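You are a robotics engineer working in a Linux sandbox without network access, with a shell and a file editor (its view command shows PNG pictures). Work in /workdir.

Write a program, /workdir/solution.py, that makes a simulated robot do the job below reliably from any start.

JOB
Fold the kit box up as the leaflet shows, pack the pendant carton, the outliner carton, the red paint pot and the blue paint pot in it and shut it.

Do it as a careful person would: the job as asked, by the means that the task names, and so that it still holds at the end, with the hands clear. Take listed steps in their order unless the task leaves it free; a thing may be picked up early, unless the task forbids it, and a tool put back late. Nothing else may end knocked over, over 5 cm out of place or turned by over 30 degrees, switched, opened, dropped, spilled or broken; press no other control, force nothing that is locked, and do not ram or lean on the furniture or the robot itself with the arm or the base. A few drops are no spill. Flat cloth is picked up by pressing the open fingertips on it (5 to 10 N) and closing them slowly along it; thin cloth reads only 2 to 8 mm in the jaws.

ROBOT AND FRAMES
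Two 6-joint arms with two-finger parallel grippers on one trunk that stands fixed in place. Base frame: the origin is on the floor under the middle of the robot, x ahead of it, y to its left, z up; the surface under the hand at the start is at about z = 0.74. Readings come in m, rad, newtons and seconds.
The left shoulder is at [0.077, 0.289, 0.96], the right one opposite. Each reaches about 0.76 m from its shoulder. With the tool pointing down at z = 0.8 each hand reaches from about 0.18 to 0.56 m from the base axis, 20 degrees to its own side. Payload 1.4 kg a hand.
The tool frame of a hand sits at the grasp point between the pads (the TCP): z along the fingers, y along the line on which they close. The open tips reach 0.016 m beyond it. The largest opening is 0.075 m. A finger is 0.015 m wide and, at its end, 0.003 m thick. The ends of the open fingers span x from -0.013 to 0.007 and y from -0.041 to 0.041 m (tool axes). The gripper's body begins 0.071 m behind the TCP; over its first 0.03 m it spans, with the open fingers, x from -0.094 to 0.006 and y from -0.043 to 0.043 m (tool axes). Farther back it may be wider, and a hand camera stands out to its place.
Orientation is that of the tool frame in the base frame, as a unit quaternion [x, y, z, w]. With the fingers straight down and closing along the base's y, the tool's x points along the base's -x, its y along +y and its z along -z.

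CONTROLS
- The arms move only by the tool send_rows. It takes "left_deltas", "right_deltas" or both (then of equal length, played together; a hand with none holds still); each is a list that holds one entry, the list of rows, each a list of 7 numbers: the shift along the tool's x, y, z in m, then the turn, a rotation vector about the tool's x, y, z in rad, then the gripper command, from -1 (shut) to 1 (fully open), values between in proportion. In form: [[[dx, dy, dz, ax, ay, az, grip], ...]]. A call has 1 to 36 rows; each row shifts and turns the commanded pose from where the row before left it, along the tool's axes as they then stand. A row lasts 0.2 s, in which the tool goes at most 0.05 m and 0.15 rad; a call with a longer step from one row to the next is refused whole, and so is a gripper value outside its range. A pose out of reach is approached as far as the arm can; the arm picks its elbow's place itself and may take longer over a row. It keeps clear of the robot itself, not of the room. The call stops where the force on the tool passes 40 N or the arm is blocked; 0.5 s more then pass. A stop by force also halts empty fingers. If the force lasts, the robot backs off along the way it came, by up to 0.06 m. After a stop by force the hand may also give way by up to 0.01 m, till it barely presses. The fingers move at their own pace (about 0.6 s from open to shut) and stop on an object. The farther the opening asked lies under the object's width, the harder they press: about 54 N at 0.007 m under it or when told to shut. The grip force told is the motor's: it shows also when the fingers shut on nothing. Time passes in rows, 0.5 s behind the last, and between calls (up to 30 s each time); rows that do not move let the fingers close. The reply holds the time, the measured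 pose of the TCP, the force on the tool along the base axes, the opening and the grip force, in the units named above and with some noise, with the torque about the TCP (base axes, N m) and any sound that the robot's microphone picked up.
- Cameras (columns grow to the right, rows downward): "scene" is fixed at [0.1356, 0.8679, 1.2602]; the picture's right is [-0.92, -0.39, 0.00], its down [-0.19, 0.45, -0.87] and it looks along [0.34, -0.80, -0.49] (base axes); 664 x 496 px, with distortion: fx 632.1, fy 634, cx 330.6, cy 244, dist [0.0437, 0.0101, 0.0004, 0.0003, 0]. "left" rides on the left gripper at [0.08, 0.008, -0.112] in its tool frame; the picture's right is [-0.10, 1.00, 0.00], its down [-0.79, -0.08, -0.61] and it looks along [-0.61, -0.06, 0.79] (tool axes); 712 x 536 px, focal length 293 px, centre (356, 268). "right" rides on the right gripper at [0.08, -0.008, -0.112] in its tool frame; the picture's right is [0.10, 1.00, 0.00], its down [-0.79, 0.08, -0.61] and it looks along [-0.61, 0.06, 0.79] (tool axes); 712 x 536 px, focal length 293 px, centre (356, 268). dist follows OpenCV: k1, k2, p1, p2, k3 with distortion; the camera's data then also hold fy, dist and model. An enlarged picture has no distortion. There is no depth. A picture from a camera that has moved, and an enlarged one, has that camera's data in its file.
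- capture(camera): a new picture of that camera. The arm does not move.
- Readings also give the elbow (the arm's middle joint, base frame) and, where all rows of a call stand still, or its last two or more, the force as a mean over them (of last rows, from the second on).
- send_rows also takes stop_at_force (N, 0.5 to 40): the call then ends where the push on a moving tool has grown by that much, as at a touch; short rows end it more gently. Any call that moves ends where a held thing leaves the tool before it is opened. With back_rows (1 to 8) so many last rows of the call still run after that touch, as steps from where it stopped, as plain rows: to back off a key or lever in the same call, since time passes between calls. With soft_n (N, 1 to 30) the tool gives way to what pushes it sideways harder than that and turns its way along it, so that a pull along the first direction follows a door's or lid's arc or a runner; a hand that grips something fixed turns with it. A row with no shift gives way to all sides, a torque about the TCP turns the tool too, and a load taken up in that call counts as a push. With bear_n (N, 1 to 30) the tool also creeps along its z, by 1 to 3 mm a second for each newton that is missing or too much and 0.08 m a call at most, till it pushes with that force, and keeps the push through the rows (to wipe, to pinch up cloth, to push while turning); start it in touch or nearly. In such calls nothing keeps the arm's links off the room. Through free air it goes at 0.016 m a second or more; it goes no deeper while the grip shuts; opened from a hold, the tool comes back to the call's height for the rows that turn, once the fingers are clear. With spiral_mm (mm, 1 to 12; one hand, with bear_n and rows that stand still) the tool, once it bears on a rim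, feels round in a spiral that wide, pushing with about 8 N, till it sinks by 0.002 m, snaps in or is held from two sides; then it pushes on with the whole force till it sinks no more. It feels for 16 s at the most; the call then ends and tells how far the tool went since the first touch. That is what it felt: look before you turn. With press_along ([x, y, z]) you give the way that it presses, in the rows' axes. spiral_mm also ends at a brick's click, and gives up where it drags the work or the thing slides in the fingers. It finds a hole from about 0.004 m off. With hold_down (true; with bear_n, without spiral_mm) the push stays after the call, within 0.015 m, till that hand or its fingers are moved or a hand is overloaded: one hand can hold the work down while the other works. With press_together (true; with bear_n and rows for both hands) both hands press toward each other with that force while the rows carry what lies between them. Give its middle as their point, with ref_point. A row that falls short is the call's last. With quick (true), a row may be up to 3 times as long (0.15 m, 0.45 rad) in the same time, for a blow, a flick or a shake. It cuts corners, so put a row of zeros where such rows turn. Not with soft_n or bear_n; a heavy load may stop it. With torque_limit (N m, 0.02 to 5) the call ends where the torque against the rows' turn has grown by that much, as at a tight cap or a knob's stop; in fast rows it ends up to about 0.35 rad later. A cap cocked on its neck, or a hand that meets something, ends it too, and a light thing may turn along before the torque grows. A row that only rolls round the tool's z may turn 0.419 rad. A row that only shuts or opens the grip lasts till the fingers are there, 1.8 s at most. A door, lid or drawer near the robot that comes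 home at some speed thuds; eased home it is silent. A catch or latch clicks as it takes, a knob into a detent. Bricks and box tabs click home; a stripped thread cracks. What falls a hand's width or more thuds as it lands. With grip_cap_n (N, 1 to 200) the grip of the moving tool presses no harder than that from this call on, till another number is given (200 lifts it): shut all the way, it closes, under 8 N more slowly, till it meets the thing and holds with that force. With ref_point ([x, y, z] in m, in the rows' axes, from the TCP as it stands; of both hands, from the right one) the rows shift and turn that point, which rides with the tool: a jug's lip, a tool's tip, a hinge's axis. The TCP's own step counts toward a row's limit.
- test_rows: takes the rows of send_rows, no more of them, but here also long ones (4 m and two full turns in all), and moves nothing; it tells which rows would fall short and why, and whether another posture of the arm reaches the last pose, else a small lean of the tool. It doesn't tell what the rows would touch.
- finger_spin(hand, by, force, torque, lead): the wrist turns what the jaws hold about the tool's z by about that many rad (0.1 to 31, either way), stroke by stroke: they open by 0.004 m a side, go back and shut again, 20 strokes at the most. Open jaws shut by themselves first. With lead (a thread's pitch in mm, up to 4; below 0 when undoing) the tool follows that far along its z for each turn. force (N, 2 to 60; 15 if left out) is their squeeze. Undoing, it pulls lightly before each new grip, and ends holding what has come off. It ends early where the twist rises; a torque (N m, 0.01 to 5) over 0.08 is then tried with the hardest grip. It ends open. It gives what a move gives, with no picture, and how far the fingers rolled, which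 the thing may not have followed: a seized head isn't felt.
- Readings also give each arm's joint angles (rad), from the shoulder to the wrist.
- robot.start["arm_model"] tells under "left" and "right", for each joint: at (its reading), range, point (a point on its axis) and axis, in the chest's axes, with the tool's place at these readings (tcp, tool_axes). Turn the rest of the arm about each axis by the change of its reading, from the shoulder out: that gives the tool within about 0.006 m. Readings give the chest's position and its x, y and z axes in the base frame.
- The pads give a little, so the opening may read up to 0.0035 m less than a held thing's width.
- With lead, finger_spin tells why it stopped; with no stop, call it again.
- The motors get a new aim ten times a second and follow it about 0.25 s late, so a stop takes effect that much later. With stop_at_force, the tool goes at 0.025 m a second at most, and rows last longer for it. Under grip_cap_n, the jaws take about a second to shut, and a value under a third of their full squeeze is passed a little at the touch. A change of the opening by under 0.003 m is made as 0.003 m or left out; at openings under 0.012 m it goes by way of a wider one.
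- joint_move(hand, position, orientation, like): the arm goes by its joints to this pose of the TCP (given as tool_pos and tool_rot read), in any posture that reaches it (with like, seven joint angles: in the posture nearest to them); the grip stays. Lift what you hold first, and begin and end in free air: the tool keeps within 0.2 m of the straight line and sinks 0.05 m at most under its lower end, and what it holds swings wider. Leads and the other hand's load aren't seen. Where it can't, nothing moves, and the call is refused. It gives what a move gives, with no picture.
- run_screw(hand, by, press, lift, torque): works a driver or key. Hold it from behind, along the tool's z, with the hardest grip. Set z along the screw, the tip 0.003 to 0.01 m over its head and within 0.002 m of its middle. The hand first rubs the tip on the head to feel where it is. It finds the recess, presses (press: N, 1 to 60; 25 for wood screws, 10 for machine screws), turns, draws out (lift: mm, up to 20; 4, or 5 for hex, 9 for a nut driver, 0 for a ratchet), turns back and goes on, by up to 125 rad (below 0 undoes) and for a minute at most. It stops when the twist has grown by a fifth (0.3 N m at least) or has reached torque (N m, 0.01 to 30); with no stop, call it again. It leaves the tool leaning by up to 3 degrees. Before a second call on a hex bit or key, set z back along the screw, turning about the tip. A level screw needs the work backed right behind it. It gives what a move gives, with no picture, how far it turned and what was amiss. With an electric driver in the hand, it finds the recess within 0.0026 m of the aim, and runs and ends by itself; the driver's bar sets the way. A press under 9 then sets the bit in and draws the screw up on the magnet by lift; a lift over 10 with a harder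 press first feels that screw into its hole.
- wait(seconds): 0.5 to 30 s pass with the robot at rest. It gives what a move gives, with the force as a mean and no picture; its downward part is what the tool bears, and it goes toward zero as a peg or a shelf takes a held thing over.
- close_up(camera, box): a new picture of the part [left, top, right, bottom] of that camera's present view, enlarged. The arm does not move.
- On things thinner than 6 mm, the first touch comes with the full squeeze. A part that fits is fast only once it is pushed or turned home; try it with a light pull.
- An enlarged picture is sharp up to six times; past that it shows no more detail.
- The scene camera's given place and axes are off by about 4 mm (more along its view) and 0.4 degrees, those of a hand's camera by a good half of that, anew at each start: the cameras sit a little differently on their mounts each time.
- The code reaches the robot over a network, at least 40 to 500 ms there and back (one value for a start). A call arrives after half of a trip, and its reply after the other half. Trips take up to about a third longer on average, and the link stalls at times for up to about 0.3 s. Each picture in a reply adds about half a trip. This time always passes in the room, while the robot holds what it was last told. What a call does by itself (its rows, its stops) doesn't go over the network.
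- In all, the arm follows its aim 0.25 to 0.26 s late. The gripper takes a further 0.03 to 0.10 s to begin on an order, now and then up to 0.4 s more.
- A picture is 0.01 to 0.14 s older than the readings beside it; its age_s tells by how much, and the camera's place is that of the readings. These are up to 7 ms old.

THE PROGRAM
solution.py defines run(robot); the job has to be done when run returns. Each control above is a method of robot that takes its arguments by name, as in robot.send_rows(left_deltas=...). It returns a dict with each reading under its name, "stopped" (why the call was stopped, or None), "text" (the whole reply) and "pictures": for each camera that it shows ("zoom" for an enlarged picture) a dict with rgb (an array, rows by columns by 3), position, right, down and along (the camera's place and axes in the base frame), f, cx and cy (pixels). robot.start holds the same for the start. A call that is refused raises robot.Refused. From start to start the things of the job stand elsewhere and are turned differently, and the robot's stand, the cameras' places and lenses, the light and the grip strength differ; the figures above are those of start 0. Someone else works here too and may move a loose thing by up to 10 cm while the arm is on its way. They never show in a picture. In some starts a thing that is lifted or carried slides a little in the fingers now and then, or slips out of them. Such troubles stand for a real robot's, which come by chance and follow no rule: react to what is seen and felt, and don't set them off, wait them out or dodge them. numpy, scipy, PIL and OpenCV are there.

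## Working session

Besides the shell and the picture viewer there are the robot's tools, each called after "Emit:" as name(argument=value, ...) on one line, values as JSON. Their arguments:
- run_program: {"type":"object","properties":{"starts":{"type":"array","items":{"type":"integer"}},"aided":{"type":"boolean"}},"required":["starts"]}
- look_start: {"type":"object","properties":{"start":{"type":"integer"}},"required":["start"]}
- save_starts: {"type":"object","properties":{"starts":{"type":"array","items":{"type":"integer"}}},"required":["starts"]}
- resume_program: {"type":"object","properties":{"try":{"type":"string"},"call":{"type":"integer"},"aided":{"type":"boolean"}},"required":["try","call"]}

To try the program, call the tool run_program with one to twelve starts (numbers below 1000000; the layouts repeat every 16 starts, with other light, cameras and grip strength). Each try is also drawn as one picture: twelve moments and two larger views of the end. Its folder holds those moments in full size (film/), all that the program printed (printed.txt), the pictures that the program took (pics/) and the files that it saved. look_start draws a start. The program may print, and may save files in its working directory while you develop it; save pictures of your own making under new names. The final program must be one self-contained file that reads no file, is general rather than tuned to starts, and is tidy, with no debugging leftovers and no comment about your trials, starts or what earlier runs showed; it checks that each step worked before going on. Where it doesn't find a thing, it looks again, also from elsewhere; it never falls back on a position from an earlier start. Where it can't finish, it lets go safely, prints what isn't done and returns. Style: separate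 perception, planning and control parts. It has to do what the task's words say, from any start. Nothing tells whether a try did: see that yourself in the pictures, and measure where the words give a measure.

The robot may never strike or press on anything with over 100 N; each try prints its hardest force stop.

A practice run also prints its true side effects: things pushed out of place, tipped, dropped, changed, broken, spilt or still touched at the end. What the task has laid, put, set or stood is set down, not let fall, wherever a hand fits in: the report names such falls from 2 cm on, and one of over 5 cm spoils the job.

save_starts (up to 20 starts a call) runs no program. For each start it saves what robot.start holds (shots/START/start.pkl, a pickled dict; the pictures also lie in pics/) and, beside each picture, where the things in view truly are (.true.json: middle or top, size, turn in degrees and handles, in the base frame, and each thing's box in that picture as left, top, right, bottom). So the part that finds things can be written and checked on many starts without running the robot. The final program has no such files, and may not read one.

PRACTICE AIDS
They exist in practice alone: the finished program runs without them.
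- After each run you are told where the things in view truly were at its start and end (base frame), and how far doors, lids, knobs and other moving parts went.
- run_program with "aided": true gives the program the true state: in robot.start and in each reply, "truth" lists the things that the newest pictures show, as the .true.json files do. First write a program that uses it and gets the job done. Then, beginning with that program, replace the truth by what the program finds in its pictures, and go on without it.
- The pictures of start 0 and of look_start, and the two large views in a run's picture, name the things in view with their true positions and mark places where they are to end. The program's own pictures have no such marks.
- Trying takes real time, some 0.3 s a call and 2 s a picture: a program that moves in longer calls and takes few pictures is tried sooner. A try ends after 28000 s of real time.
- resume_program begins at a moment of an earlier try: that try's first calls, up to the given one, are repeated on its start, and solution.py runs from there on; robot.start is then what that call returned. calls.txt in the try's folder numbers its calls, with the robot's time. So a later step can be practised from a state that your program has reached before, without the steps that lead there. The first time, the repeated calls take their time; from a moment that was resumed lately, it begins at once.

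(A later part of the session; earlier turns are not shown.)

```bash
cd /workdir; cat runs/056_start2/log.txt | cut -c1-220 | head -120
```

```text
== lifting the wing+ (call 548, t 0, real 0)
  slide left 1.00 [77  0 32] by [   1 -111]
  box [374  14] 13 [4 0]  | 92[1] 96 94
  lever left [ 45 215] -1 12 36 0.90
    land   roll read 3.2 true 2.7 lean 11.8 w74.5 f0 anchor -19.6 z4.3 free 54.8 z7.8 F [ 4  0 21] [ -2  -1 -22] 0
    probe  roll read -1.7 true -2.1 lean 12.7 w74.8 f0 anchor -19.5 z4.6 free 55.3 z1.8 F [-6  0 24] [ -2  -1 -22] 0
    bite   roll read -1.1 true -1.5 lean 11.8 w63.2 f14 anchor -19.2 z4.3 free 44.0 z2.7 F [ 5 -1 20] [ -2  -1 -22] 1
    roll   roll read 7.1 true 6.6 lean 10.8 w62.6 f10 anchor -19.5 z4.0 free 42.7 z11.1 F [ 7  1 21] [ -2  -1 -20] 12
   extra 0 cap 12 {}     0/0 i20: 74/0/21 0.3 0.2 0.1 0.3 0.8 1.5 r-2.1 b63/14 63/10/23
  lever left [ 46 212] -1 12 36 0.90
    bite   roll read -1.2 true -1.5 lean 11.6 w63.5 f11 anchor -19.4 z3.9 free 44.1 z2.3 F [ 5 -1 21] [ -2  -1 -22] 1
    roll   roll read 7.6 true 7.4 lean 10.7 w62.6 f15 anchor -19.7 z3.6 free 42.3 z11.7 F [ 8  0 20] [ -2  -1 -20] 14
   extra -1.2 cap 12 {}     0/0 i20: 75/0/17 0.3 0.5 -0.0 0.5 0.5 1.4 r-2.1 b64/11 63/15/22
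  lever left [ 44 212] -1 12 36 0.90
    bite   roll read -1.5 true -1.9 lean 12.2 w64.3 f14 anchor -20.1 z3.9 free 44.1 z1.8 F [ 5  0 21] [ -3  -1 -24] 0
    roll   roll read 8.0 true 7.7 lean 10.5 w46.4 f0 anchor -20.3 z3.8 free 25.7 z10.0 F [ 4  1 20] [ -2  -1 -21] 0
   extra -2.4 cap 12 {}     0/0 i20: 74/0/19 0.0 0.5 0.3 0.3 0.4 1.2 1.9 r-2.5 b64/14 47/0/20
  lever left [ 41 213] -1 12 36 0.90
    bite   roll read -0.7 true -0.8 lean 11.6 w64.0 f14 anchor -20.0 z3.7 free 44.0 z2.8 F [ 6 -1 26] [ -3  -1 -29] 1
    roll   roll read 6.6 true 6.3 lean 10.5 w46.4 f0 anchor -20.1 z3.5 free 26.0 z8.5 F [ 5 -1 26] [ -3   0 -28] 0
   extra 0 cap 12 {'press': 29}     0/0 i20: 74/0/27 -0.0 0.1 -0.1 0.2 0.5 1.1 2.0 r-2.3 b64/14 46/0/27
  lever left [ 39 213] -1 12 36 0.90
    bite   roll read -0.8 true -1.1 lean 11.7 w63.5 f8 anchor -19.4 z4.0 free 44.1 z2.7 F [ 6  1 21] [ -2  -1 -23] 1
    roll   roll read 6.6 true 6.1 lean 11.1 w47.5 f0 anchor -19.7 z3.8 free 27.5 z8.8 F [ 4  0 20] [ -2   0 -22] 0
   extra 0 cap 8.5 {}     0/0 i20: 74/0/18 0.5 0.0 0.4 0.2 0.7 1.3 r-2.2 b64/8 48/0/21
  lever left [ 38 213] -1 4 36 0.90
    bite   roll read -2.2 true -2.2 lean 4.3 w56.4 f14 anchor -11.9 z4.6 free 44.4 z2.4 F [ 4 -1 20] [ -2  -1 -23] 1
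    roll   roll read 8.4 true 8.6 lean 2.8 w55.6 f11 anchor -12.3 z4.1 free 42.7 z12.4 F [ 8  0 19] [ -3  -1 -21] 14
   extra 0 cap 12 {'lean': 4}     0/0 i20: 73/0/20 0.4 0.8 0.5 0.6 0.4 0.9 1.6 1.6 1.9 r-4.4 b56/14 56/10/21
  lever left [ 40 214] -1 4 36 0.90
    bite   roll read -1.8 true -1.8 lean 4.4 w62.1 f13 anchor -17.5 z4.1 free 44.6 z2.1 F [ 6  0 19] [ -2  -1 -23] 1
    roll   roll read 7.6 true 7.6 lean 3.2 w44.6 f0 anchor -17.9 z3.9 free 26.3 z9.8 F [ 5  1 18] [ -3  -1 -21] 0
   extra -1.5 cap 12 {'lean': 4}     0/0 i20: 73/0/19 0.4 0.6 0.2 0.6 0.6 1.0 1.6 r-2.9 b62/13 45/0/20
  lever left [ 38 215] -1 0 36 0.90
    bite   roll read -1.9 true -1.7 lean -0.3 w55.6 f13 anchor -11.5 z4.5 free 44.1 z2.9 F [ 7  0 21] [ -2   0 -23] 1
    roll   roll read 8.5 true 8.8 lean -1.1 w55.1 f10 anchor -11.9 z4.7 free 42.6 z13.2 F [ 7  1 18] [ -3  -1 -21] 14
   extra 0 cap 12 {'lean': 0}     0/1 i20: 73/0/17 -0.2 -0.2 -0.1 0.3 0.2 0.7 1.0 1.3 r-3.6 b56/13 55/10/20
  lever left [ 39 215] -1 0 36 0.90
    bite   roll read -2.1 true -2.2 lean -0.0 w57.8 f13 anchor -13.5 z4.0 free 44.3 z1.8 F [ 7 -1 20] [ -2  -1 -24] 0
    roll   roll read 8.6 true 8.8 lean -0.9 w57.0 f10 anchor -13.8 z4.3 free 42.5 z13.0 F [ 6  2 18] [ -3  -1 -21] 15
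   extra -1.5 cap 12 {'lean': 0}     0/0 i20: 75/0/17 0.1 -0.0 -0.0 -0.3 0.5 0.9 1.2 r-2.8 b58/13 57/10/20
  lever left [ 39 215] -1 12 36 0.90
    bite   roll read -1.7 true -1.9 lean 12.1 w63.7 f13 anchor -19.2 z4.1 free 44.4 z2.0 F [ 6 -1 26] [ -3   0 -30] 2
    roll   roll read 6.5 true 6.1 lean 11.1 w45.9 f0 anchor -19.6 z3.7 free 26.1 z8.6 F [ 6  0 26] [ -2   0 -29] 2
   extra -1.2 cap 12 {'press': 29}     0/1 i20: 74/0/25 -0.5 -0.6 -0.0 -0.2 0.3 0.9 r-2.0 b64/13 46/0/26
== folding the wing+ (call 801, t 1718, real 257)
end call 802 t 1721
```

```bash
cd /workdir; cat src/e_control.py
```

```text
# ======================================================================================
# Control
# ======================================================================================

class Link:
    """Calls the robot and keeps its latest readings."""

    def __init__(self, robot):
        self.robot, self.readings, self.clicks = robot, dict(robot.start), 0

    def call(self, control, **arguments):
        try:
            reply = getattr(self.robot, control)(**arguments)
        except self.robot.Refused as refusal:
            raise Trouble(f"the robot refused {control}: {refusal}") from refusal
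        self.readings.update(reply)
        self.clicks += reply.get("heard", "").count("click")
        return reply


class Hand:
    """Moves one arm. The joints are soft, so friction and the wanted force are added to the commands."""

    def __init__(self, link, name):
        self.link, self.name, self.arm = link, name, Arm(name, link.robot.start)
        self.aim = self.command = self.arm.start_joints
        self.heading, self.trim, self.force = np.zeros(6), np.zeros(6), np.zeros(3)
        self.tip, self.grip = TIP, self.opening
        self.sag = vec(0, 0.003, 0.004, 0, 0, 0)  # refined after each swing through free air
        self.adrift = False  # after a stop, the robot's commanded pose is known only roughly

    @property
    def q(self):
        return np.array(self.link.readings[self.name + "_joint angles"])[MOVING_JOINTS]

    @property
    def opening(self):
        return self.link.readings[self.name + "_opening"] * 1e3

    @property
    def squeeze(self):
        return self.link.readings[self.name + "_gripper_force"]

    def where(self, tip=None):
        """Measured place of a point of the tool."""
        q = self.q - GIVE * self.arm.torques(self.q, self.force, self.tip)
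        p, R = self.arm.true_pose(q)
        return p + R @ (self.tip if tip is None else tip)

    def aimed(self):
        p, R = self.arm.true_pose(self.aim)
        return p + R @ self.tip, R

    def lag(self):
        """How far the joints are behind their commands, beyond what friction and weight explain."""
        return self.command - self.q + self.sag - self.arm.dead_band(self.q) * self.heading

    def pushing(self):
        """The force that the tip exerts, from how far the joints lag."""
        torque = STIFFNESS * self.lag()
        levers = np.stack([self.arm.torques(self.q, axis, self.tip) for axis in (X, Y, Z)], 1)
        weight = 1 / (STIFFNESS * DEAD_BAND)
        return np.linalg.lstsq(levers * weight[:, None], torque * weight, rcond=None)[0]

    def correct(self, most):
        """Adds to the next commands what the joints fall short by, up to a pushing force of most."""
        wanted = self.aim + GIVE * self.arm.torques(self.aim, self.force, self.tip)
        self.trim = self.trim + 0.6 * (wanted - self.q)
        self.trim *= most / max(np.linalg.norm(self.pushing()), most)

    def spheres(self):
        return np.column_stack(self.arm.spheres(self.q, self.opening))

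    def move(self, *goals, grip_cap=None):
        """Goes straight from goal to goal."""
        (p, R), tip, grip, force, rows = self.aimed(), self.tip, self.grip, self.force, []
        for goal in goals:
            end_tip = tip if goal.tip is None else goal.tip
            end_R = R if goal.R is None else goal.R
            end_p = p + R @ (end_tip - tip) if goal.p is None else goal.p
            grip = grip if goal.grip is None else goal.grip
            swing = log_rot(R.T @ end_R)
            shift = np.linalg.norm(end_p - end_R @ end_tip - p + R @ tip)
            count = max(shift / goal.speed, np.linalg.norm(swing) / min(0.11, goal.speed / 100),
                        np.linalg.norm(goal.force - force) / 4, 1)
            share = np.linspace(0, 1, int(np.ceil(count - 1e-3)) + 1)[1:, None]
            turns, tips = R @ exp_rot(share * swing), tip + share * (end_tip - tip)
            aims = self.arm.true_joints(p + share * (end_p - p) - apply(turns, tips), turns)
            rows += zip(aims, tips, force + share * (goal.force - force), [grip] * len(aims))
            p, R, tip, force = end_p, end_R, end_tip, goal.force
        self.play(rows, grip_cap)

    def regain(self):
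        """Tells the robot its commanded pose outright, as rows only shift it."""
        q = np.clip(self.q, self.arm.limits[0] + 0.03, self.arm.limits[1] - 0.03)
        p, R = self.arm.pose(q)
        with suppress(Trouble):
            self.link.call("joint_move", hand=self.name, position=(p / 1e3).tolist(),
                           orientation=Rotation.from_matrix(R).as_quat().tolist(), like=np.insert(q, 2, 0).tolist())
            self.aim, self.command, self.heading, self.adrift = q, q, np.zeros(6), False

    def swing(self, route, grip):
        """Goes by the joints through free air."""
        if self.adrift:
            self.regain()
        rows, q, self.trim = [], self.aim, np.zeros(6)
        for end in route:
            for share in np.linspace(0, 1, int(np.abs(end - q).max() / 0.08) + 2)[1:]:
                rows.append((q + share * (end - q), self.tip, np.zeros(3), grip))
            q = end
        self.play(rows)
        self.sag = self.sag - 0.2 * np.clip(self.lag(), -0.015, 0.015)

    def play(self, rows, grip_cap=None):
        """A row holds the joints' aim, the point of the tool that presses, its force, and the opening."""
        states, sources, aim, command, heading = [], [], self.aim, self.command, self.heading
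        for number, (next_aim, tip, force, grip) in enumerate(rows + rows[-1:]):
            if self.arm.margin(next_aim) < min(self.arm.margin(self.aim), 0) - 0.06:
                raise Trouble(f"the {self.name} hand cannot reach where it has to go")
            heading = np.clip(heading + (next_aim - aim) / 0.002, -1, 1)
            torque = self.arm.torques(next_aim, force, tip)
            target = (next_aim + self.trim - self.sag + self.arm.dead_band(next_aim) * heading
                      + torque * (1 / STIFFNESS + GIVE))
            target = np.clip(target, self.arm.limits[0] + 0.01, self.arm.limits[1] - 0.01)
            p, R = self.arm.pose(np.array([command, target]))
            parts = int(max(np.linalg.norm(p[1] - p[0]) / 46, np.linalg.norm(log_rot(R[0].T @ R[1])) / 0.14)) + 1
            states += [(command + (target - command) * (k + 1) / parts, next_aim, heading, tip, force, grip)
                       for k in range(parts)]
            sources += [min(number, len(rows) - 1)] * parts
            aim, command = next_aim, target
        for first in range(0, len(states), 36):
            interrupted = self.send(states[first:first + 36], grip_cap)
            if interrupted is not None:
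                return self.play(rows[sources[first + interrupted]:], grip_cap)

    def send(self, states, grip_cap):
        """Gives the row at which the call ended because the jaws lost their load, if it did."""
        p, R = self.arm.pose(np.array([self.command] + [state[0] for state in states]))
        grips = np.clip([2 * state[-1] / MAX_OPENING - 1 for state in states], -1, 1)
        back = transposed(R[:-1])
        rows = np.column_stack([apply(back, np.diff(p, axis=0)) / 1e3, log_rot(back @ R[1:]), grips])
        options = {} if grip_cap is None else {"grip_cap_n": grip_cap}
        reply = self.link.call("send_rows", **{self.name + "_deltas": [rows.tolist()]}, **options)
        hitch = reply["stopped"] or next((text for key, text in reply.items() if "out of reach" in key), "")
        number = re.search(r"row (\d+)", hitch)
        row = min(int(number[1]), len(states)) - 1 if number else len(states) - 1
        self.command, self.aim, self.heading, self.tip, self.force, self.grip = states[row]
        if reply["stopped"]:
            self.command = self.aim = self.q
            self.heading, self.force = np.zeros(6), np.zeros(3)
        self.adrift = self.adrift or bool(hitch)
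        if "left the tool" in hitch:
            return row
        if hitch:
            self.trim = np.zeros(6)
            raise Trouble(f"the {self.name} arm did not get through: {hitch}")

    def wait(self, seconds):
        self.link.call("wait", seconds=seconds)

    def settle(self, p):
        """Corrects the aim till the tip is over p."""
        for _ in range(3):
            miss = (p - self.where()) * (1, 1, 0)
            if np.linalg.norm(miss) < 1.5:
                break
            self.move(Goal(self.aimed()[0] + 0.8 * miss))

    def lower_to(self, p, above, beyond):
        """Comes down on p from straight above, and aims somewhat beyond it."""
        self.move(Goal(p + above * Z))
        self.settle(p)
        self.move(Goal(vec(*self.aimed()[0][:2], p[2] - beyond), speed=4))

    def touch_down(self, p, force):
        """Sets the tip on the surface at p and presses. Returns where it stands."""
        self.lower_to(p, 9, 6)
        foot = self.where()
        self.move(Goal(foot, force=-force * Z))
        return foot


class Rig:
    """Both hands, and what they know of the room."""

    PARKING = block_points((250, 290), (330, 280), (930, 1000))
    SURVEY = [(vec(330, 110, 1000), -90, -8, 0), (vec(420, 180, 1050), -10, -25, 0),  # of the left hand
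              (vec(370, 310, 1050), 40, -18, -18), (vec(320, 290, 1000), 55, -8, 0)]

    def __init__(self, robot):
        self.link, self.room = Link(robot), Room()
        self.hands = {name: Hand(self.link, name) for name in HANDS}
        self.arms = {name: hand.arm for name, hand in self.hands.items()}
        self.tracker = Tracker(self.arms)

    def other(self, hand):
        return self.hands[HANDS[hand.name == "left"]]

    # --- Moving through free air

    def parking(self, hand):
        """Joint angles at which a hand is out of the way."""
        p = self.PARKING * (1, -hand.arm.mirror[1], 1)
        R = np.array([DOWN] * len(p))
        score = ease(hand.arm, self.room, p, R, TIP, 0, working=False, room_for=25.0)
        return hand.arm.true_joints(p - R @ TIP, R)[np.argmax(score - 0.02 * np.arange(len(p)))]

    def parked_spheres(self):
        """For each hand, where the other one is when it is parked."""
        return {name: np.column_stack(self.other(hand).arm.spheres(self.parking(self.other(hand)), 0))
                for name, hand in self.hands.items()}

    def swing(self, hand, q, grip, margin=30.0):
        if np.abs(q - hand.aim).max() > 0.03 or grip != hand.grip:
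            self.tracker.forget_posture(hand.name)
            hand.swing(plan_route(hand.arm, self.room, hand.aim, q, max(grip, hand.opening), margin,
                                  others=self.other(hand).spheres()), grip)

    def park(self, hand):
        self.swing(hand, self.parking(hand), 0)

    def travel(self, hand, goal, margin=30.0):
        hand.tip = goal.tip
        self.swing(hand, hand.arm.true_joints(goal.p - goal.R @ goal.tip, goal.R), goal.grip, margin)

    def make_way(self, hand, spheres):
        """Parks the other hand unless it is well clear of the spheres that a hand will sweep."""
        other = self.other(hand).spheres()
        if (sphere_distance(other[:, :3], spheres) - other[:, 3]).min() < 60:
            self.park(self.other(hand))

    def lift_off(self, hand):
        """Stops pressing and draws a hand back along its fingers, tilting them if the arm needs that."""
        foot, hand.trim = hand.where(), np.zeros(6)
        tilts = sorted(block_points(*[(0, -10, 10, -20, 20, -35, 35)] * 2, (0,)), key=np.linalg.norm)
        turns = exp_rot(np.radians(tilts)) @ hand.aimed()[1]
        ends = foot - 85 * turns[..., 2]
        free = ease(hand.arm, self.room, ends, turns, hand.tip, hand.opening, others=self.other(hand).spheres())
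        best = np.argmax(np.where(turns[:, 2, 2] < -0.5, np.minimum(free, 0.4), -99))
        hand.move(Goal(foot + 3 * Z), Goal(ends[best], turns[best], speed=15))

    def withdraw(self, play=MAX_OPENING):
        """Both hands let go of whatever they touch."""
        waiting = [hand for hand in sorted(self.hands.values(), key=lambda hand: np.linalg.norm(hand.force))
                   if self.room.clearance(*hand.arm.spheres(hand.q, hand.opening), working=False) < 15]
        for hand in waiting * 3:
            if hand in waiting:
                hand.trim = np.zeros(6)
                with suppress(Trouble):
                    hand.move(Goal(hand.where(), grip=min(hand.opening + play, MAX_OPENING) if hand.opening > 2 else 0), *[Goal()] * 3)
                    self.lift_off(hand)
                    waiting.remove(hand)

    # --- Looking

    def view(self, hand, obstacles=()):
        picture, other = self.link.call("capture", camera=hand.name)["pictures"][hand.name], self.other(hand)
        return View(hand.arm, hand.opening, picture, [*obstacles, *hulls_of_arm(other.arm, other.q, other.opening)])

    def take_in(self, view, radius=24):
        share = self.tracker.see(view, radius)
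        self.room.box = self.tracker.box()
        return share

    def confirm(self, views, loose=()):
        """How many of the views show the box as it is thought to be, but for creases that may have any angle."""
        if loose:
            self.tracker.scan(views, loose)
        return sum((self.take_in(view, 45) or 0) >= Tracker.ENOUGH for view in views)

    def expect(self, box, shift, swivel):
        self.tracker.expect(box, shift, swivel)
        self.room.box = self.tracker.box()

    def survey(self):
        """Views that cover the table."""
        views = []
        for hand in self.hands.values():
            side = -hand.arm.mirror[1]
            self.park(self.other(hand))
            for p, yaw, lean_x, lean_y in self.SURVEY:
                self.travel(hand, Goal(p * (1, side, 1), tool_turn(side * yaw, lean_x, side * lean_y), 0 * X, 0.0))
                views.append(self.view(hand))
        return views

    def best_view(self, target, wanted, earlier=(), hands=HANDS, opening=0.0):
        """A new view of the target that tells about the wanted parts of the tracker's state."""
        name, q = plan_view({name: self.arms[name] for name in hands}, self.room, self.tracker, target, wanted, opening,
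                            self.parked_spheres(), [view.camera().eye for view in earlier])
        hand = self.hands[name]
        self.make_way(hand, np.vstack([np.column_stack(hand.arm.spheres(each, opening)) for each in np.linspace(hand.aim, q, 4)]))
        self.swing(hand, q, opening)
        return self.view(hand)

    def find_box(self, views):
        box = locate_box(views, self.tracker.box())
        if box is not None:
            self.expect(box, 15, 4)
        return box is not None and self.confirm(views) >= 2

    def find_item(self, views, name):
        room = self.room
        item = find_item(views, next(item for item in ITEMS if item.name == name),
                         lambda points: (room.table.support(points) > -12) & (room.leaflet.distance(points) > 10))
        if item is not None:
< truncated lines 308-333 >
...           box = locate_box(self.survey(), box) or box
            self.expect(box, 10, 5)
            target = np.mean([box.middle(name) for name in ("base", *loose, *loose)], 0)
            views = [self.best_view(target, wanted)]
            for _ in range(2):
                views.append(self.best_view(target, wanted, views))
                before = self.tracker.state, self.tracker.covariance
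                if self.confirm(views, loose) >= 2:
                    return
                self.tracker.adopt(*before)
        raise Trouble("the box is not to be seen as it should be")


class Levering:
    """Folds a panel with one hand that is anchored on the parent panel. In each pass the jaws bite
    the panel's edge and the hand rolls; the crease keeps a part of that, and the next bite is deeper."""

    CLEAR = 2.5  # roll at which one finger stands on the card and the other is surely off the table
    FIRST_ROLL = 30.0  # the first bite is too shallow for more
    BITE, SQUEEZE, INWARD = 12.0, 8.5, 0.08
    DWELL, LONG_DWELL = 7.0, 18.0

    def __init__(self, rig, lever):
        self.rig, self.lever, self.hand = rig, lever, rig.hands[lever.hand]
        self.foot = None

    @property
    def angle(self):
        return self.rig.room.box.angles[self.lever.fold.name]

    def goal(self, roll, opening, grip=None, pressing=1.0):
        return Goal(self.foot, self.lever.turn(roll), self.lever.tip(opening), opening if grip is None else grip,
                    -pressing * self.lever.press * (Z + self.INWARD * self.lever.out), speed=8)

    def arrive(self):
        rig, lever = self.rig, self.lever
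        rig.park(rig.other(self.hand))
        rig.travel(self.hand, Goal(lever.foot + STANDOFF * Z, lever.turn(0), lever.tip(MAX_OPENING), MAX_OPENING))
        rig.sight(self.hand, rig.room.box, lever.foot)

    def land(self, roll, inset):
        lever = self.lever
        foot = lever.fold.foot(self.rig.room.box, lever.place, inset)
        opening = min(lever.fold.span(self.angle, inset) + Fold.SLACK + 2, MAX_OPENING)
        self.hand.move(Goal(foot + STANDOFF * Z, lever.turn(roll), lever.tip(opening), opening))
        self.foot = self.hand.touch_down(foot, lever.press)
        self.press(roll, opening)

    def press(self, roll, opening, grip=None, cap=None):
        self.foot = vec(*self.foot[:2], self.hand.where(self.lever.tip(self.hand.opening))[2])
        self.hand.move(self.goal(roll, opening, grip), grip_cap=cap)

    def leave(self, opening):
        self.hand.move(self.goal(0, opening, pressing=0), Goal(self.foot + (STANDOFF + 25) * Z, speed=12))

    def probe(self, opening):
        """Rolls the free finger down till the table holds it back. Gives the roll at which it just touches."""
        anchor, least = self.lever.tip(opening), np.inf
        for roll in np.arange(1.2, -8, -0.8):
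            self.press(roll, opening)
            behind = self.hand.where(anchor * (1, -1, 1))[2] - self.hand.where(anchor)[2] - opening * sind(roll)
            least = min(least, behind)
            if behind > least + 1.3:
                break
        return roll + np.degrees((behind - least - 0.5) / opening)

    def bite(self, roll, span, cap):
        """Closes the jaws slowly on the edge. A free finger that sticks on the table is eased."""
        for eased in (0, 0.5, 1.0):
            steps = np.arange(self.hand.opening - 3.2, span - 14, -3.2)
            self.hand.move(*(self.goal(roll + eased, max(grip, span - 2), grip) for grip in steps), grip_cap=cap)
            if self.hand.opening < span + 4:
                break

    def one_pass(self):
        """Gives the angle at which the panel should rest afterward."""
        hand, fold, angle = self.hand, self.lever.fold, self.angle
        inset, flat = fold.inset(angle), angle < 8
        rolls = (7, min(self.FIRST_ROLL, self.lever.most)) if flat else np.linspace(0, self.lever.most, 4)[1:]
        self.land(self.CLEAR if flat else 0.0, inset)
        wide, cap, rolled = hand.opening, self.BITE if flat else self.SQUEEZE, 0.0
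        self.bite(self.probe(wide) if flat else 0.0, fold.span(angle, inset), cap)
        for roll in rolls:
            if hand.squeeze > 2 or not flat:
                self.press(roll, hand.opening - 3, max(hand.opening - (17 if flat else 13), fold.narrowest(roll, inset) - 4), cap)
                rolled = roll
        if rolled > 10:
            hand.wait(self.DWELL)
            hand.move(self.goal(rolled, hand.opening + 6), self.goal(rolled * 0.6, wide), self.goal(0, wide))
            angle = max(angle, rest_angle(angle + rolled))
        self.leave(wide)
        return angle

    def lift(self, wanted):
        """Passes till the panel rests at the wanted angle. Gives the angle."""
        rig, name = self.rig, self.lever.fold.name
        self.arrive()
        for _ in range(5):
            before, after = self.angle, self.one_pass()
            rig.expect(rig.room.box.folded({name: after}), 4, 1.5)
            if after == before < 8 or not rig.confirm([rig.view(self.hand)], [name]) or not before + 3 < self.angle < wanted:
                break
        return self.angle

    def push_over(self):
        """Closes the jaws on a panel that is half up, till the free fingertip has pushed it far past square."""
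        fold, most = self.lever.fold, self.lever.most
        inset, last = fold.far_inset, fold.last
        narrow = (CARD / 2 * (1 + cosd(last)) + inset * sind(last)) / sind(last - most) - fold.spare
        self.arrive()
        span = fold.span(self.angle, inset)
        self.land(2, inset)
        for share in np.linspace(0, 1, 6):
            self.press(2 + share * (most - 2), span - 3 + share * (narrow - span + 3), cap=fold.squeeze)
        self.hand.wait(self.LONG_DWELL)
        self.hand.move(self.goal(most * 0.7, narrow + 14), self.goal(most * 0.3, inset + 16), self.goal(2, inset + 28))
        self.leave(inset + 28)
        return rest_angle(last)


class Pushing:
    """One hand follows a path against the card's spring while the other keeps the blank in place."""

    MOST = 11.0
    LEEWAY = 18.0  # how far the blank may slide

    def __init__(self, rig, plan):
        self.rig, self.plan, self.box = rig, plan, rig.room.box
        self.hand = rig.hands[plan.hand]
        self.holder = rig.other(self.hand)
        self.foot, self.shift, self.first_shift = None, np.zeros(3), np.zeros(3)

    def hold_down(self):
        rig, hold = self.rig, replace(self.plan.holder, grip=0.0)
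        over = replace(hold, p=hold.p + STANDOFF * Z)
        rig.make_way(self.holder, swept_spheres(self.holder.arm, [over, hold]))
        rig.travel(self.holder, over)
        self.shift = rig.sight(self.holder, self.box, hold.p)
        self.holder.touch_down(hold.p + self.shift, HOLD)
        self.foot = self.holder.where() - self.shift

    def stop_with(self, path):
        """Sets the other hand's fingertips beside a wall, so that the box cannot slide that way."""
        self.rig.travel(self.holder, path[0])
        self.shift = self.rig.sight(self.holder, self.box, path[-1].p)
        self.holder.move(*(replace(goal, p=goal.p + self.shift, speed=8) for goal in path[1:]))
        self.holder.settle(path[-1].p + self.shift)
        self.foot = self.holder.where() - self.shift

    def approach(self):
        first, second = self.plan.path[:2]
        self.rig.travel(self.hand, replace(first, p=first.p + self.shift))
        self.shift = self.first_shift = self.rig.sight(self.hand, self.box, second.p)
        self.foot = self.holder.where() - self.shift

    def slid(self):
        """How far the blank has moved, taking the other hand along."""
        if self.foot is not None:
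            self.shift = (self.holder.where() - self.foot) * (1, 1, 0)
            if np.linalg.norm(self.shift - self.first_shift) > self.LEEWAY:
                raise Trouble("the box slides instead of folding")
        return self.shift

    def step(self, goal):
        pressing = goal.force.any()
        if pressing:
            self.hand.correct(self.MOST)
        else:
            self.hand.trim = self.hand.trim * 0.3
        self.hand.move(replace(goal, p=goal.p + self.slid(), speed=8 if pressing else 15))
        if goal.dwell:
            self.hand.wait(goal.dwell)

    def follow(self, goals):
        for goal in goals:
            self.step(goal)

    def let_go(self):
        self.foot = None
        self.rig.lift_off(self.holder)

    def run(self):
        self.hold_down()
        self.approach()
        self.follow(self.plan.path[1:])
        self.let_go()


class Latching(Pushing):
    """One hand rolls the inner wall over and pinches it; the other presses on the wall's top till the tabs click."""

    PINCHED = 6.0, 12.0, 26.0  # openings with front wall, ear and inner wall in the jaws: least, snug, largest
    TRIALS = (22, 8), (28, 8), (28, 50), (28, 6), (32, 50), (32, 6)  # force on the top, and squeeze

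    def __init__(self, rig, plan):
        super().__init__(rig, plan.roll)
        self.press, self.clicks = plan.press, rig.link.clicks

    @property
    def latched(self):
        return self.rig.link.clicks >= self.clicks + 2

    def squeeze(self, cap):
        """A hard pinch brings the tabs over their slots; a light one lets them slide down."""
        if self.hand.squeeze > cap + 6:
            self.hand.move(Goal(grip=self.hand.opening + 6), Goal())
        self.hand.move(Goal(grip=0), *[Goal()] * 5, grip_cap=cap)

    def pinch(self):
        """The ears stand proud of the wall, and the inner wall has to wedge them down."""
        least, snug, largest = self.PINCHED
        for number, cap in enumerate((30, 30, 50, 50, 50, 50, 50)):
            if number > 2 and self.hand.opening < snug:
                break
            self.hand.trim = self.hand.trim * (0.4 if self.hand.opening < largest else 1.0)
            self.hand.move(replace(self.plan.path[-1], p=self.plan.path[-1].p + self.slid()), *[Goal()] * 8, grip_cap=cap)
        self.hand.trim, pinched = np.zeros(6), least < self.hand.opening < largest
        if self.hand.opening < snug:
            self.squeeze(8)
        return pinched

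    def press_home(self):
        rig, presser = self.rig, self.holder
        rig.expect(self.box.folded(ROLLED).moved(*(self.box.origin + self.slid())[:2], self.box.yaw), 4, 2)
        self.let_go()
        rig.travel(presser, replace(self.press, p=self.press.p + self.shift + STANDOFF * Z, grip=0.0))
        rig.take_in(rig.view(presser))
        foot = presser.touch_down(rig.room.box.at(*self.box.local(self.press.p)), 6)
        for force, cap in self.TRIALS:
            if not self.latched:
                presser.move(Goal(foot, force=-force * Z))
                self.squeeze(cap)
        presser.move(Goal(foot))

    def run(self):
        """Gives the angles that the creases should have afterward."""
        self.hold_down()
        self.approach()
        self.follow(self.plan.path[1:-1])
        pinched = self.pinch()
        if pinched and not self.latched:
            self.press_home()
        self.hand.move(Goal(grip=36 if self.latched else MAX_OPENING), *[Goal()] * 3, grip_cap=20)
        self.rig.lift_off(self.hand)
        self.let_go()
        return LATCHED if self.latched else {"front": 52, "top": 25 if pinched else 8, "inner": 72 if pinched else 62}


def shut_lid(rig, plan):
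    rear, fore = Pushing(rig, plan.over), Pushing(rig, plan.tuck)
    rig.park(rear.hand)
    rear.stop_with(plan.stop.path)
    rear.approach()
    rear.follow(plan.over.path[1:])
    fore.shift, rear.foot = rear.shift, None
    *folding, away = plan.tuck.path
    steps = len(plan.lower.path) - 1
    fore.follow(folding[:-steps])
    for lower, tuck in zip(plan.lower.path, folding[-steps:]):
        rear.step(lower)
        fore.shift = (rear.hand.where() - lower.p) * (1, 1, 0)
        fore.step(tuck)
    rear.step(plan.lower.path[-1])
    fore.follow([away] + plan.press.path)
    fore.let_go()


def slide_box(rig, plan):
    """Takes the blank by a raised side and slides it to another place."""
    hand, path = rig.hands[plan.hand], plan.path
    rig.park(rig.other(hand))
    rig.travel(hand, path[0])
    shift = rig.sight(hand, rig.room.box, path[1].p)
    hand.move(*(replace(goal, p=goal.p + shift) for goal in path[1:4]), grip_cap=20)
    hand.move(*path[4:-2])
    hand.move(Goal(hand.where()), Goal(grip=path[-1].grip))
    hand.move(Goal(hand.where() + path[-1].p - path[-2].p))


class Carrying:
    """Takes an item and sets it down elsewhere."""

    SQUEEZE = 14.0

    def __init__(self, rig, plan):
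        self.rig, self.plan, self.hand = rig, plan, rig.hands[plan.hand]
        self.above = HOVER + 25 * (plan.target.origin[2] > TABLE or plan.item.origin[2] > TABLE)

    def check_hold(self):
        if abs(self.hand.opening - self.plan.width) > 7:
            raise Trouble(f"the {self.plan.item.name} is not in the jaws")

    def look(self, item):
        measured = measure_item(self.rig.view(self.hand), item)
        if measured is None:
            raise Trouble(f"the {item.name} is not where it should be")
        self.rig.room.items[item.name] = measured
        return measured

    def take(self):
        rig, plan, hand = self.rig, self.plan, self.hand
        rig.park(rig.other(hand))
        rig.travel(hand, plan.goal(plan.item, self.above, 16))
        item = self.look(plan.item)
        hand.move(plan.goal(item, 35))
        hand.lower_to(plan.goal(item).p, 25, 0)
        hand.move(Goal(grip=0), *[Goal()] * 4, grip_cap=self.SQUEEZE)
        self.check_hold()
        del rig.room.items[item.name]
        hand.move(plan.goal(item, self.above))
        self.check_hold()

    def bring(self):
        """Gives the place and turn that the tool needs for the item to stand on the target."""
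        rig, plan, hand, target = self.rig, self.plan, self.hand, self.plan.target
        rig.travel(hand, replace(plan.goal(target, self.above), grip=0.0), 45.0)
        self.check_hold()
        held = replace(target, origin=hand.where() - plan.height * Z)
        if target.origin[2] > TABLE:
            target = replace(target, origin=target.origin + rig.sight(hand, rig.room.box, target.origin, [held.corners()]))
            held = replace(held, origin=hand.where() - plan.height * Z)
        seen = measure_item(rig.view(hand), held) or held
        return target, plan.goal(replace(target, origin=target.origin + held.origin - seen.origin, yaw=2 * target.yaw - seen.yaw))

    def set_down(self, target, goal):
        hand = self.hand
        hand.move(replace(goal, p=goal.p + self.above * Z))
        hand.settle(goal.p)
        hand.lower_to(goal.p, 30, 5)
        self.check_hold()
        hand.move(Goal(grip=self.plan.width + 8), Goal(), Goal())
        hand.move(Goal(hand.aimed()[0] + (self.above + 5) * Z, speed=10))
        self.look(target)

    def run(self):
        self.take()
        self.set_down(*self.bring())
```

```bash
cd /workdir; sed -n 1,360p src/d_planning.py
```

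```text
# ======================================================================================
# Planning
# ======================================================================================

@dataclass
class Goal:
    """Where a point of the tool is to go. What is None stays as it is."""
    p: np.ndarray = None
    R: np.ndarray = None
    tip: np.ndarray = None
    grip: float = None
    force: np.ndarray = field(default_factory=lambda: np.zeros(3))
    speed: float = 25.0  # mm a row
    dwell: float = 0.0  # seconds; a crease that is held for a while springs back less


@dataclass
class Room:
    """What is known of the things around the robot."""
    box: Box = None
    items: dict = field(default_factory=dict)
    table: Table = None
    leaflet: Leaflet = None
    floor: float = TABLE
    caution: float = 0.0  # more room that the hands leave to the robot itself, after it refused a move
    attempt: int = 0  # at the present step

    def whims(self, count):
        """Random costs, so that a step that went wrong is tried in another way."""
        return np.random.default_rng(self.attempt).uniform(0, 0.12 * min(self.attempt, 3), count)

    def scenery_distance(self, points):
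        nearest = np.full(points.shape[:-1], 999.0)
        if self.table is not None:
            nearest = self.table.wall_distance(points)
        return nearest if self.leaflet is None else np.minimum(nearest, self.leaflet.distance(points) - 8)

    def clearance(self, middles, radii, ignore=(), others=None, working=True):
        """Least gap between spheres and the room. While working, the fingers' ends may touch table and box."""
        gap = middles[..., 2] - self.floor
        if self.box is not None:
            gap = np.minimum(gap, self.box.distance(middles, ignore))
        if working:
            gap[..., :FINGER_ENDS] = 999.0
        gap = np.minimum(gap, np.maximum(middles[..., 0] - BEAM_FRONT, middles[..., 2] - BEAM_TOP) + 5 - self.caution)
        gap = np.minimum(gap, self.scenery_distance(middles))
        for name, item in self.items.items():
            if name not in ignore:
                gap = np.minimum(gap, item.distance(middles))
        if others is not None:
            gap = np.minimum(gap, sphere_distance(middles, others) - self.caution)
        return (gap - radii).min(-1)

    def footing(self, box):
        """How far the box is from standing badly: too near the wall or the leaflet, or too far over the edge."""
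        base = np.array([box.at(x, y, 0) for x, y in PANELS["base"].outline])
        return min(self.scenery_distance(box.cloud()).min() - 20, self.table.support(base).min() + 15)

    def supported(self, places):
        """Those places (x, y) of the box that can be pressed on."""
        points = np.array([self.box.at(x, y, CARD) for x, y in places])
        return points[self.table.support(points) > 8]


def sphere_distance(points, spheres):
    flat = points.reshape(-1, 3).astype(np.float32) - 500
    middles = spheres[:, :3].astype(np.float32) - 500
    nearest = np.empty(len(flat))
    for i in range(0, len(flat), 4000):
        part = flat[i:i + 4000]
        squared = (part ** 2).sum(1)[:, None] + (middles ** 2).sum(1) - 2 * part @ middles.T
        nearest[i:i + 4000] = (np.sqrt(np.maximum(squared, 0)) - spheres[:, 3]).min(1)
    return nearest.reshape(points.shape[:-1])


def ease(arm, room, p, R, tip, opening, force=None, room_for=12.0, **around):
    """How freely an arm takes poses: 1 with room to spare, below 0 where it cannot."""
    q = arm.true_joints(p - apply(R, tip), R)
    margin = arm.margin(q)
    reached = margin > 0
    score = np.minimum(margin / 0.2, 1.0)
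    if reached.any():
        middles, radii = arm.spheres(q[reached], opening)
        gap = room.clearance(middles, radii, **around)
        if force is not None:
            pressing = q[reached] + arm.torques(q[reached], force, np.broadcast_to(tip, q.shape[:-1] + (3,))[reached]) / STIFFNESS
            middles = arm.spheres(pressing, opening)[0]
            beam = np.maximum(middles[..., 0] - BEAM_FRONT, middles[..., 2] - BEAM_TOP) - radii
            gap = np.minimum(gap, np.minimum(beam.min(-1) - 6 - room.caution, arm.margin(pressing) * 100))
            bent = pressing - q[reached]  # the robot stops when a joint is too far behind
            gap = np.minimum(gap, (0.42 - np.hypot(bent[:, 1:4].sum(1), bent[:, 4])) * 120)
            gap = np.minimum(gap, (150 - np.linalg.norm(arm.pose(pressing)[0] - arm.pose(q[reached])[0], axis=1)) / 2)
        score[reached] = np.minimum(score[reached], gap / room_for)
    return score


def plan_route(arm, room, start, end, opening, margin=30.0, **around):
    """Joint angles through which the arm gets from start to end in free air."""
    def gaps(a, b, count):
        q = a[..., None, :] + (b - a)[..., None, :] * np.linspace(0, 1, count)[:, None]
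        return room.clearance(*arm.spheres(q, opening), working=False, **around)

    ends = gaps(start, end, 2)
    wanted = np.minimum(margin, np.minimum(ends[0] - 2 + np.arange(24) * 4.0, ends[1] - 2 + np.arange(24)[::-1] * 4.0))
    if (gaps(start, end, 24) >= wanted).all():
        return [end]
    random = np.random.default_rng(0)
    vias = start + (end - start) * random.uniform(0, 1, (150, 1))
    vias += random.normal(0, 1, (150, 6)) * vec(0.3, 0.3, 0.3, 0.3, 0.3, 0.4) * random.uniform(0.3, 1.5, (150, 1))
    vias = vias[arm.margin(vias) > 0.1]
    along = np.concatenate([gaps(start + 0 * vias, vias, 12), gaps(vias, end + 0 * vias, 12)], 1)
    length = np.linalg.norm(vias - start, axis=1) + np.linalg.norm(vias - end, axis=1)
    shortfall = np.maximum(wanted - along, 0).max(1)
    return [vias[np.argmin(shortfall + 3 * length)], end]


def plan_view(arms, room, tracker, target, wanted, opening, others, avoided=()):
    """The hand and the joint angles from which a picture of the target tells most about the wanted parts
    of the tracker's state. Cameras are kept away from the avoided places."""
    turns, options = downward_turns(30, (-24, 0, 24))[0], []
    for hand, arm in arms.items():
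        eyes = target - 280 * turns @ arm.lens_turn @ unit(vec(0, -0.4, 1))
        p = eyes - turns @ arm.lens
        free = free_pixels(Camera(arm.lens, arm.lens_turn, arm.focal, arm.centre), hand_hulls(opening))
        easy = ease(arm, room, p, turns, 0 * X, opening, working=False, others=others[hand], room_for=30.0)
        for eye, q in zip(eyes[easy > 0.7], arm.true_joints(p, turns)[easy > 0.7]):
            cost = 20 * sum(np.linalg.norm(eye - place) < 100 for place in avoided)
            options.append((cost + tracker.foresee(hand, q, free, wanted), hand, q))
    if not options:
        raise Trouble("no hand can get a view of the box")
    return min(options, key=lambda option: option[0])[1:]


# --- Folding a panel that lies on the table, with one hand -----------------------------

@dataclass
class Fold:
    """How a panel is taken. An inset is the way from its crease to the finger that stands on its parent."""
    name: str
    depth: float  # from its crease to its edge
    places: tuple  # along the crease
    first_inset: float
    far_inset: float  # once the panel is half up
    last: float  # the farthest that it is to be folded
    spare: float = 0.0  # by which the jaws shut farther for that
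    squeeze: float = 8.5  # and how hard
    SLACK = 8.0  # between the free finger and the edge

    def span(self, angle, inset):
        return inset + self.depth * cosd(angle)

    def narrowest(self, roll, inset):
        """The opening of the rolled jaws at which they have folded the panel as far as it is to go."""
        return inset * cosd(roll) + self.depth * cosd(self.last - roll)

    def inset(self, angle):
        return min(self.first_inset if angle < 8 else self.far_inset, MAX_OPENING - self.SLACK - self.span(angle, 0))

    def foot(self, box, place, inset):
        pivot, _, out, _ = box.crease(self.name)
        return pivot + CARD / 2 * Z + place * box.R[:, :2] @ np.abs(PANELS[self.name].axis) - inset * unit(out * (1, 1, 0))


@dataclass
class Lever:
    """One finger stands on the parent panel; the other takes the panel's edge, and the hand rolls."""
    hand: str
    fold: Fold
    place: float
    foot: np.ndarray  # where that finger stands
    axis: np.ndarray
    out: np.ndarray
    side: int  # the finger that stands
    lean: float  # along the crease
    press: float = 23.0  # holds the blank on the table
    most: float = 0.0  # largest roll
    score: float = -np.inf

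    def turn(self, roll):
        y = -self.side * self.out
        upright = np.stack([np.cross(y, -Z), y, -Z], 1)
        return turn(self.axis, roll) @ turn(self.out, self.lean) @ upright

    def tip(self, opening):
        return fingertip(self.side, opening, -6.0 * np.sign(round(self.turn(0)[2, 0], 2)))


ROLLS = {42: 0.0, 36: 0.1, 30: 0.3, 25: 0.6}  # and their costs


def plan_lever(arms, room, fold, others):
    """The best way to lever a panel up."""
    angle = room.box.angles[fold.name]
    axis, out = (unit(each * (1, 1, 0)) for each in room.box.crease(fold.name)[1:3])
    feet = {place: fold.foot(room.box, place, (fold.inset(angle) + fold.far_inset) / 2) for place in fold.places}
    span = MAX_OPENING if angle < 8 else 0  # a flat panel is taken from the table
    feet = {place: foot for place, foot in feet.items() if room.table.support(np.array([foot, foot + span * out])).min() > 12}
    leans = np.arange(-3, 4) * (4 if angle < 8 else 10)  # a leaning pad gets no hold on a flat panel's edge
    best = Lever("", fold, 0, None, axis, out, 0, 0)
    for hand, arm in arms.items() if feet else ():
        levers = [Lever(hand, fold, place, feet[place], axis, out, side, lean)
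                  for place, side, lean in itertools.product(feet, (1, -1), leans)]

        def score(roll, opening, height=0.0):
            return ease(arm, room, np.array([lever.foot + height * Z for lever in levers]),
                        np.array([lever.turn(roll) for lever in levers]),
                        np.array([lever.tip(opening) for lever in levers]), opening,
                        None if height else -Lever.press * Z, ignore=family(fold.name), others=others[hand])

        flat = np.minimum(score(-4, MAX_OPENING), score(-4, MAX_OPENING, 45))
        costs = 0.2 * np.abs([lever.lean for lever in levers]) / leans[-1] + room.whims(len(levers))
        for roll, cost in ROLLS.items():
            total = np.minimum(flat, np.minimum(score(roll, 62), score(roll, 20)))
            total = np.where(total > 0.3, total + 0.3 - cost - costs, total - 9)
            if total.max() > best.score:
                best = replace(levers[total.argmax()], most=roll, score=total.max())
    return best


# --- Folding with two hands: one holds the blank down, the other pushes ------------------

HOLD = 26.0
STANDOFF = 45.0


@dataclass
class Push:
    hand: str
    path: list  # goals; their forces are the expected ones
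    holder: Goal
    score: float


def rate_paths(arm, room, paths, **around):
    """For paths of equal length, the ease of the hardest pose of each."""
    score = np.ones(len(paths))
    for goals in zip(*paths):
        alive = np.flatnonzero(score > 0)
        if len(alive):
            p, R, tip = (np.array([getattr(goals[i], key) for i in alive]) for key in ("p", "R", "tip"))
            score[alive] = np.minimum(score[alive], ease(arm, room, p, R, tip, goals[0].grip, **around))
    return score


def swept_spheres(arm, path):
    return np.concatenate([np.column_stack(arm.spheres(arm.true_joints(goal.p - goal.R @ goal.tip, goal.R), goal.grip))
                           for goal in path])


def downward_turns(yaw_step=30, leans=(-35, -18, 0, 18, 35)):
    """Orientations of a tool that points down, and how far each leans."""
    grid = [(yaw, x, y) for yaw in range(-150, 151, yaw_step) for x in leans for y in leans if np.hypot(x, y) < 40]
    return np.array([tool_turn(*each) for each in grid]), np.array([np.hypot(x, y) for _, x, y in grid])


def lowest_tip(R):
    """The corner of the shut fingers that meets a level surface."""
    return TIP - 6.0 * np.clip(R[..., 2, :1] / 0.05, -1, 1) * X


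def plan_hold(arm, room, places, turns_and_leans=None, force=HOLD):
    """The ways in which a hand can press on one of the places. Gives a function that chooses among them."""
    turns, leans = turns_and_leans or downward_turns()
    feet, R = np.repeat(places, len(turns), 0), np.tile(turns, (len(places), 1, 1))
    costs = 0.004 * np.tile(leans, len(places)) + 0.02 * np.repeat(np.arange(len(places)), len(turns))
    scores = np.minimum(ease(arm, room, feet, R, lowest_tip(R), 0, -force * Z),
                        ease(arm, room, feet + STANDOFF * Z, R, lowest_tip(R), 0))
    order = np.argsort(costs - scores)[:min(250, (scores > 0.2).sum())]
    q = arm.true_joints(feet - apply(R, lowest_tip(R)), R)[order]
    commanded = q + arm.torques(q, -force * Z, TIP) / STIFFNESS  # the robot keeps these poses apart, too
    middles, radii = arm.spheres(np.stack([q, commanded], 1), 0)

    def best(other_spheres, limit):
        if not len(order):
            return Goal(), -np.inf
        gap = ((sphere_distance(middles, other_spheres) - radii).min(-1) + (0, 14)).min(-1)
        total = np.minimum(np.minimum(scores[order], limit), (gap - 5 - room.caution) / 25) - costs[order]
        i = order[total.argmax()]
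        return Goal(feet[i], R[i], lowest_tip(R[i])), total.max()

    return best


def plan_push(arms, room, paths, costs, places, ignore):
    """Chooses the pushing hand, one of the paths, and where and how the other hand holds."""
    best, costs = Push("", [], Goal(), -np.inf), costs + room.whims(len(costs)) / 2
    for hand, other in (HANDS, HANDS[::-1]):
        pushing = rate_paths(arms[hand], room, paths, ignore=ignore)
        if pushing.max() < 0.2:
            continue
        hold = plan_hold(arms[other], room, places)
        for i in np.argsort(costs - pushing)[:8]:
            if pushing[i] > 0:
                holder, score = hold(swept_spheres(arms[hand], paths[i]), pushing[i])
                if score - costs[i] > best.score:
                    best = Push(hand, paths[i], holder, score - costs[i])
    return best


def overhang(turns, direction, height):
    """How far the shut fingers, at a height over their tips, are ahead of them in a level direction."""
    def ahead(up):
        half, back = np.interp(up, (0, 25, 48, 72), (3, 6, 14, 23)), -7 - up * 0.93
        return (way @ np.array([(x, y, TIP[2] - up) for x in (6, back) for y in (half, -half)]).T).max(1)

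    way = transposed(turns) @ direction
    return ahead(height) - ahead(0)


@dataclass
class Stroke:
    """A goal for the shut fingertips, with what their shafts should keep to."""
    goal: Goal
    facing: np.ndarray = None  # level direction in which the card stands
    edge: float = 0.0  # height of the card's edge over the tips
    allowed: float = 0.0  # overhang that does no harm
    weight: float = 0.01  # cost of each mm more


def cheapest_chain(costs, steps):
    """One column of costs for each row, such that the costs and the steps between them are least."""
    total, links = costs[0], []
    for row in costs[1:]:
        options = total[:, None] + steps
        links.append(options.argmin(0))
        total = options.min(0) + row
    chain = [total.argmin()]
    for link in links[::-1]:
        chain.append(link[chain[-1]])
    return chain[::-1]


def plan_strokes(arms, room, strokes, places, ignore):
    """Chooses the pushing hand, its orientation at each stroke, and where and how the other hand holds."""
    turns, leans = downward_turns(15, (-30, -20, -10, 0, 10, 20, 30))
    quaternions = Rotation.from_matrix(turns).as_quat()
    apart = np.degrees(2 * np.arccos(np.clip(np.abs(quaternions @ quaternions.T), 0, 1)))
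    yaw = np.repeat(np.arange(-150, 151, 15), len(turns) // 21)
    steps = np.where((apart < 35) & (np.abs(yaw - yaw[:, None]) < 50), 0.004 * apart + 0.03 * (apart > 1), np.inf)
    points, costs = [], []
    for stroke in strokes:
        over = 0 * leans if stroke.facing is None else overhang(turns, stroke.facing, stroke.edge)
        points.append(stroke.goal.p - np.maximum(over, 0)[:, None] * (0 * X if stroke.facing is None else stroke.facing))
        costs.append(0.002 * leans + stroke.weight * np.maximum(over - stroke.allowed, 0) * (stroke.facing is not None))
    points, costs, rows = np.array(points), np.array(costs) + room.whims(len(turns)) / 3, np.arange(len(strokes))
    best = Push("", [], Goal(), -np.inf)
    for hand, other in (HANDS, HANDS[::-1]):
        free = np.array([ease(arms[hand], room, p, turns, TIP, 0, ignore=ignore) for p in points])
        if free.max(1).min() < 0.2:
            continue
        hold, eased = plan_hold(arms[other], room, places), free
        for _ in range(2):
            chain = cheapest_chain(costs + 1.5 * (1 - eased) ** 2 + 9 * (eased < 0.15), steps)
            path = [replace(stroke.goal, p=p[j], R=turns[j], tip=TIP, grip=0.0)
                    for stroke, p, j in zip(strokes, points, chain)]
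            if free[rows, chain].min() < 0:
                break
            holder, score = hold(swept_spheres(arms[hand], path), free[rows, chain].min())
            score -= costs[rows, chain].max()
            if score > best.score:
```

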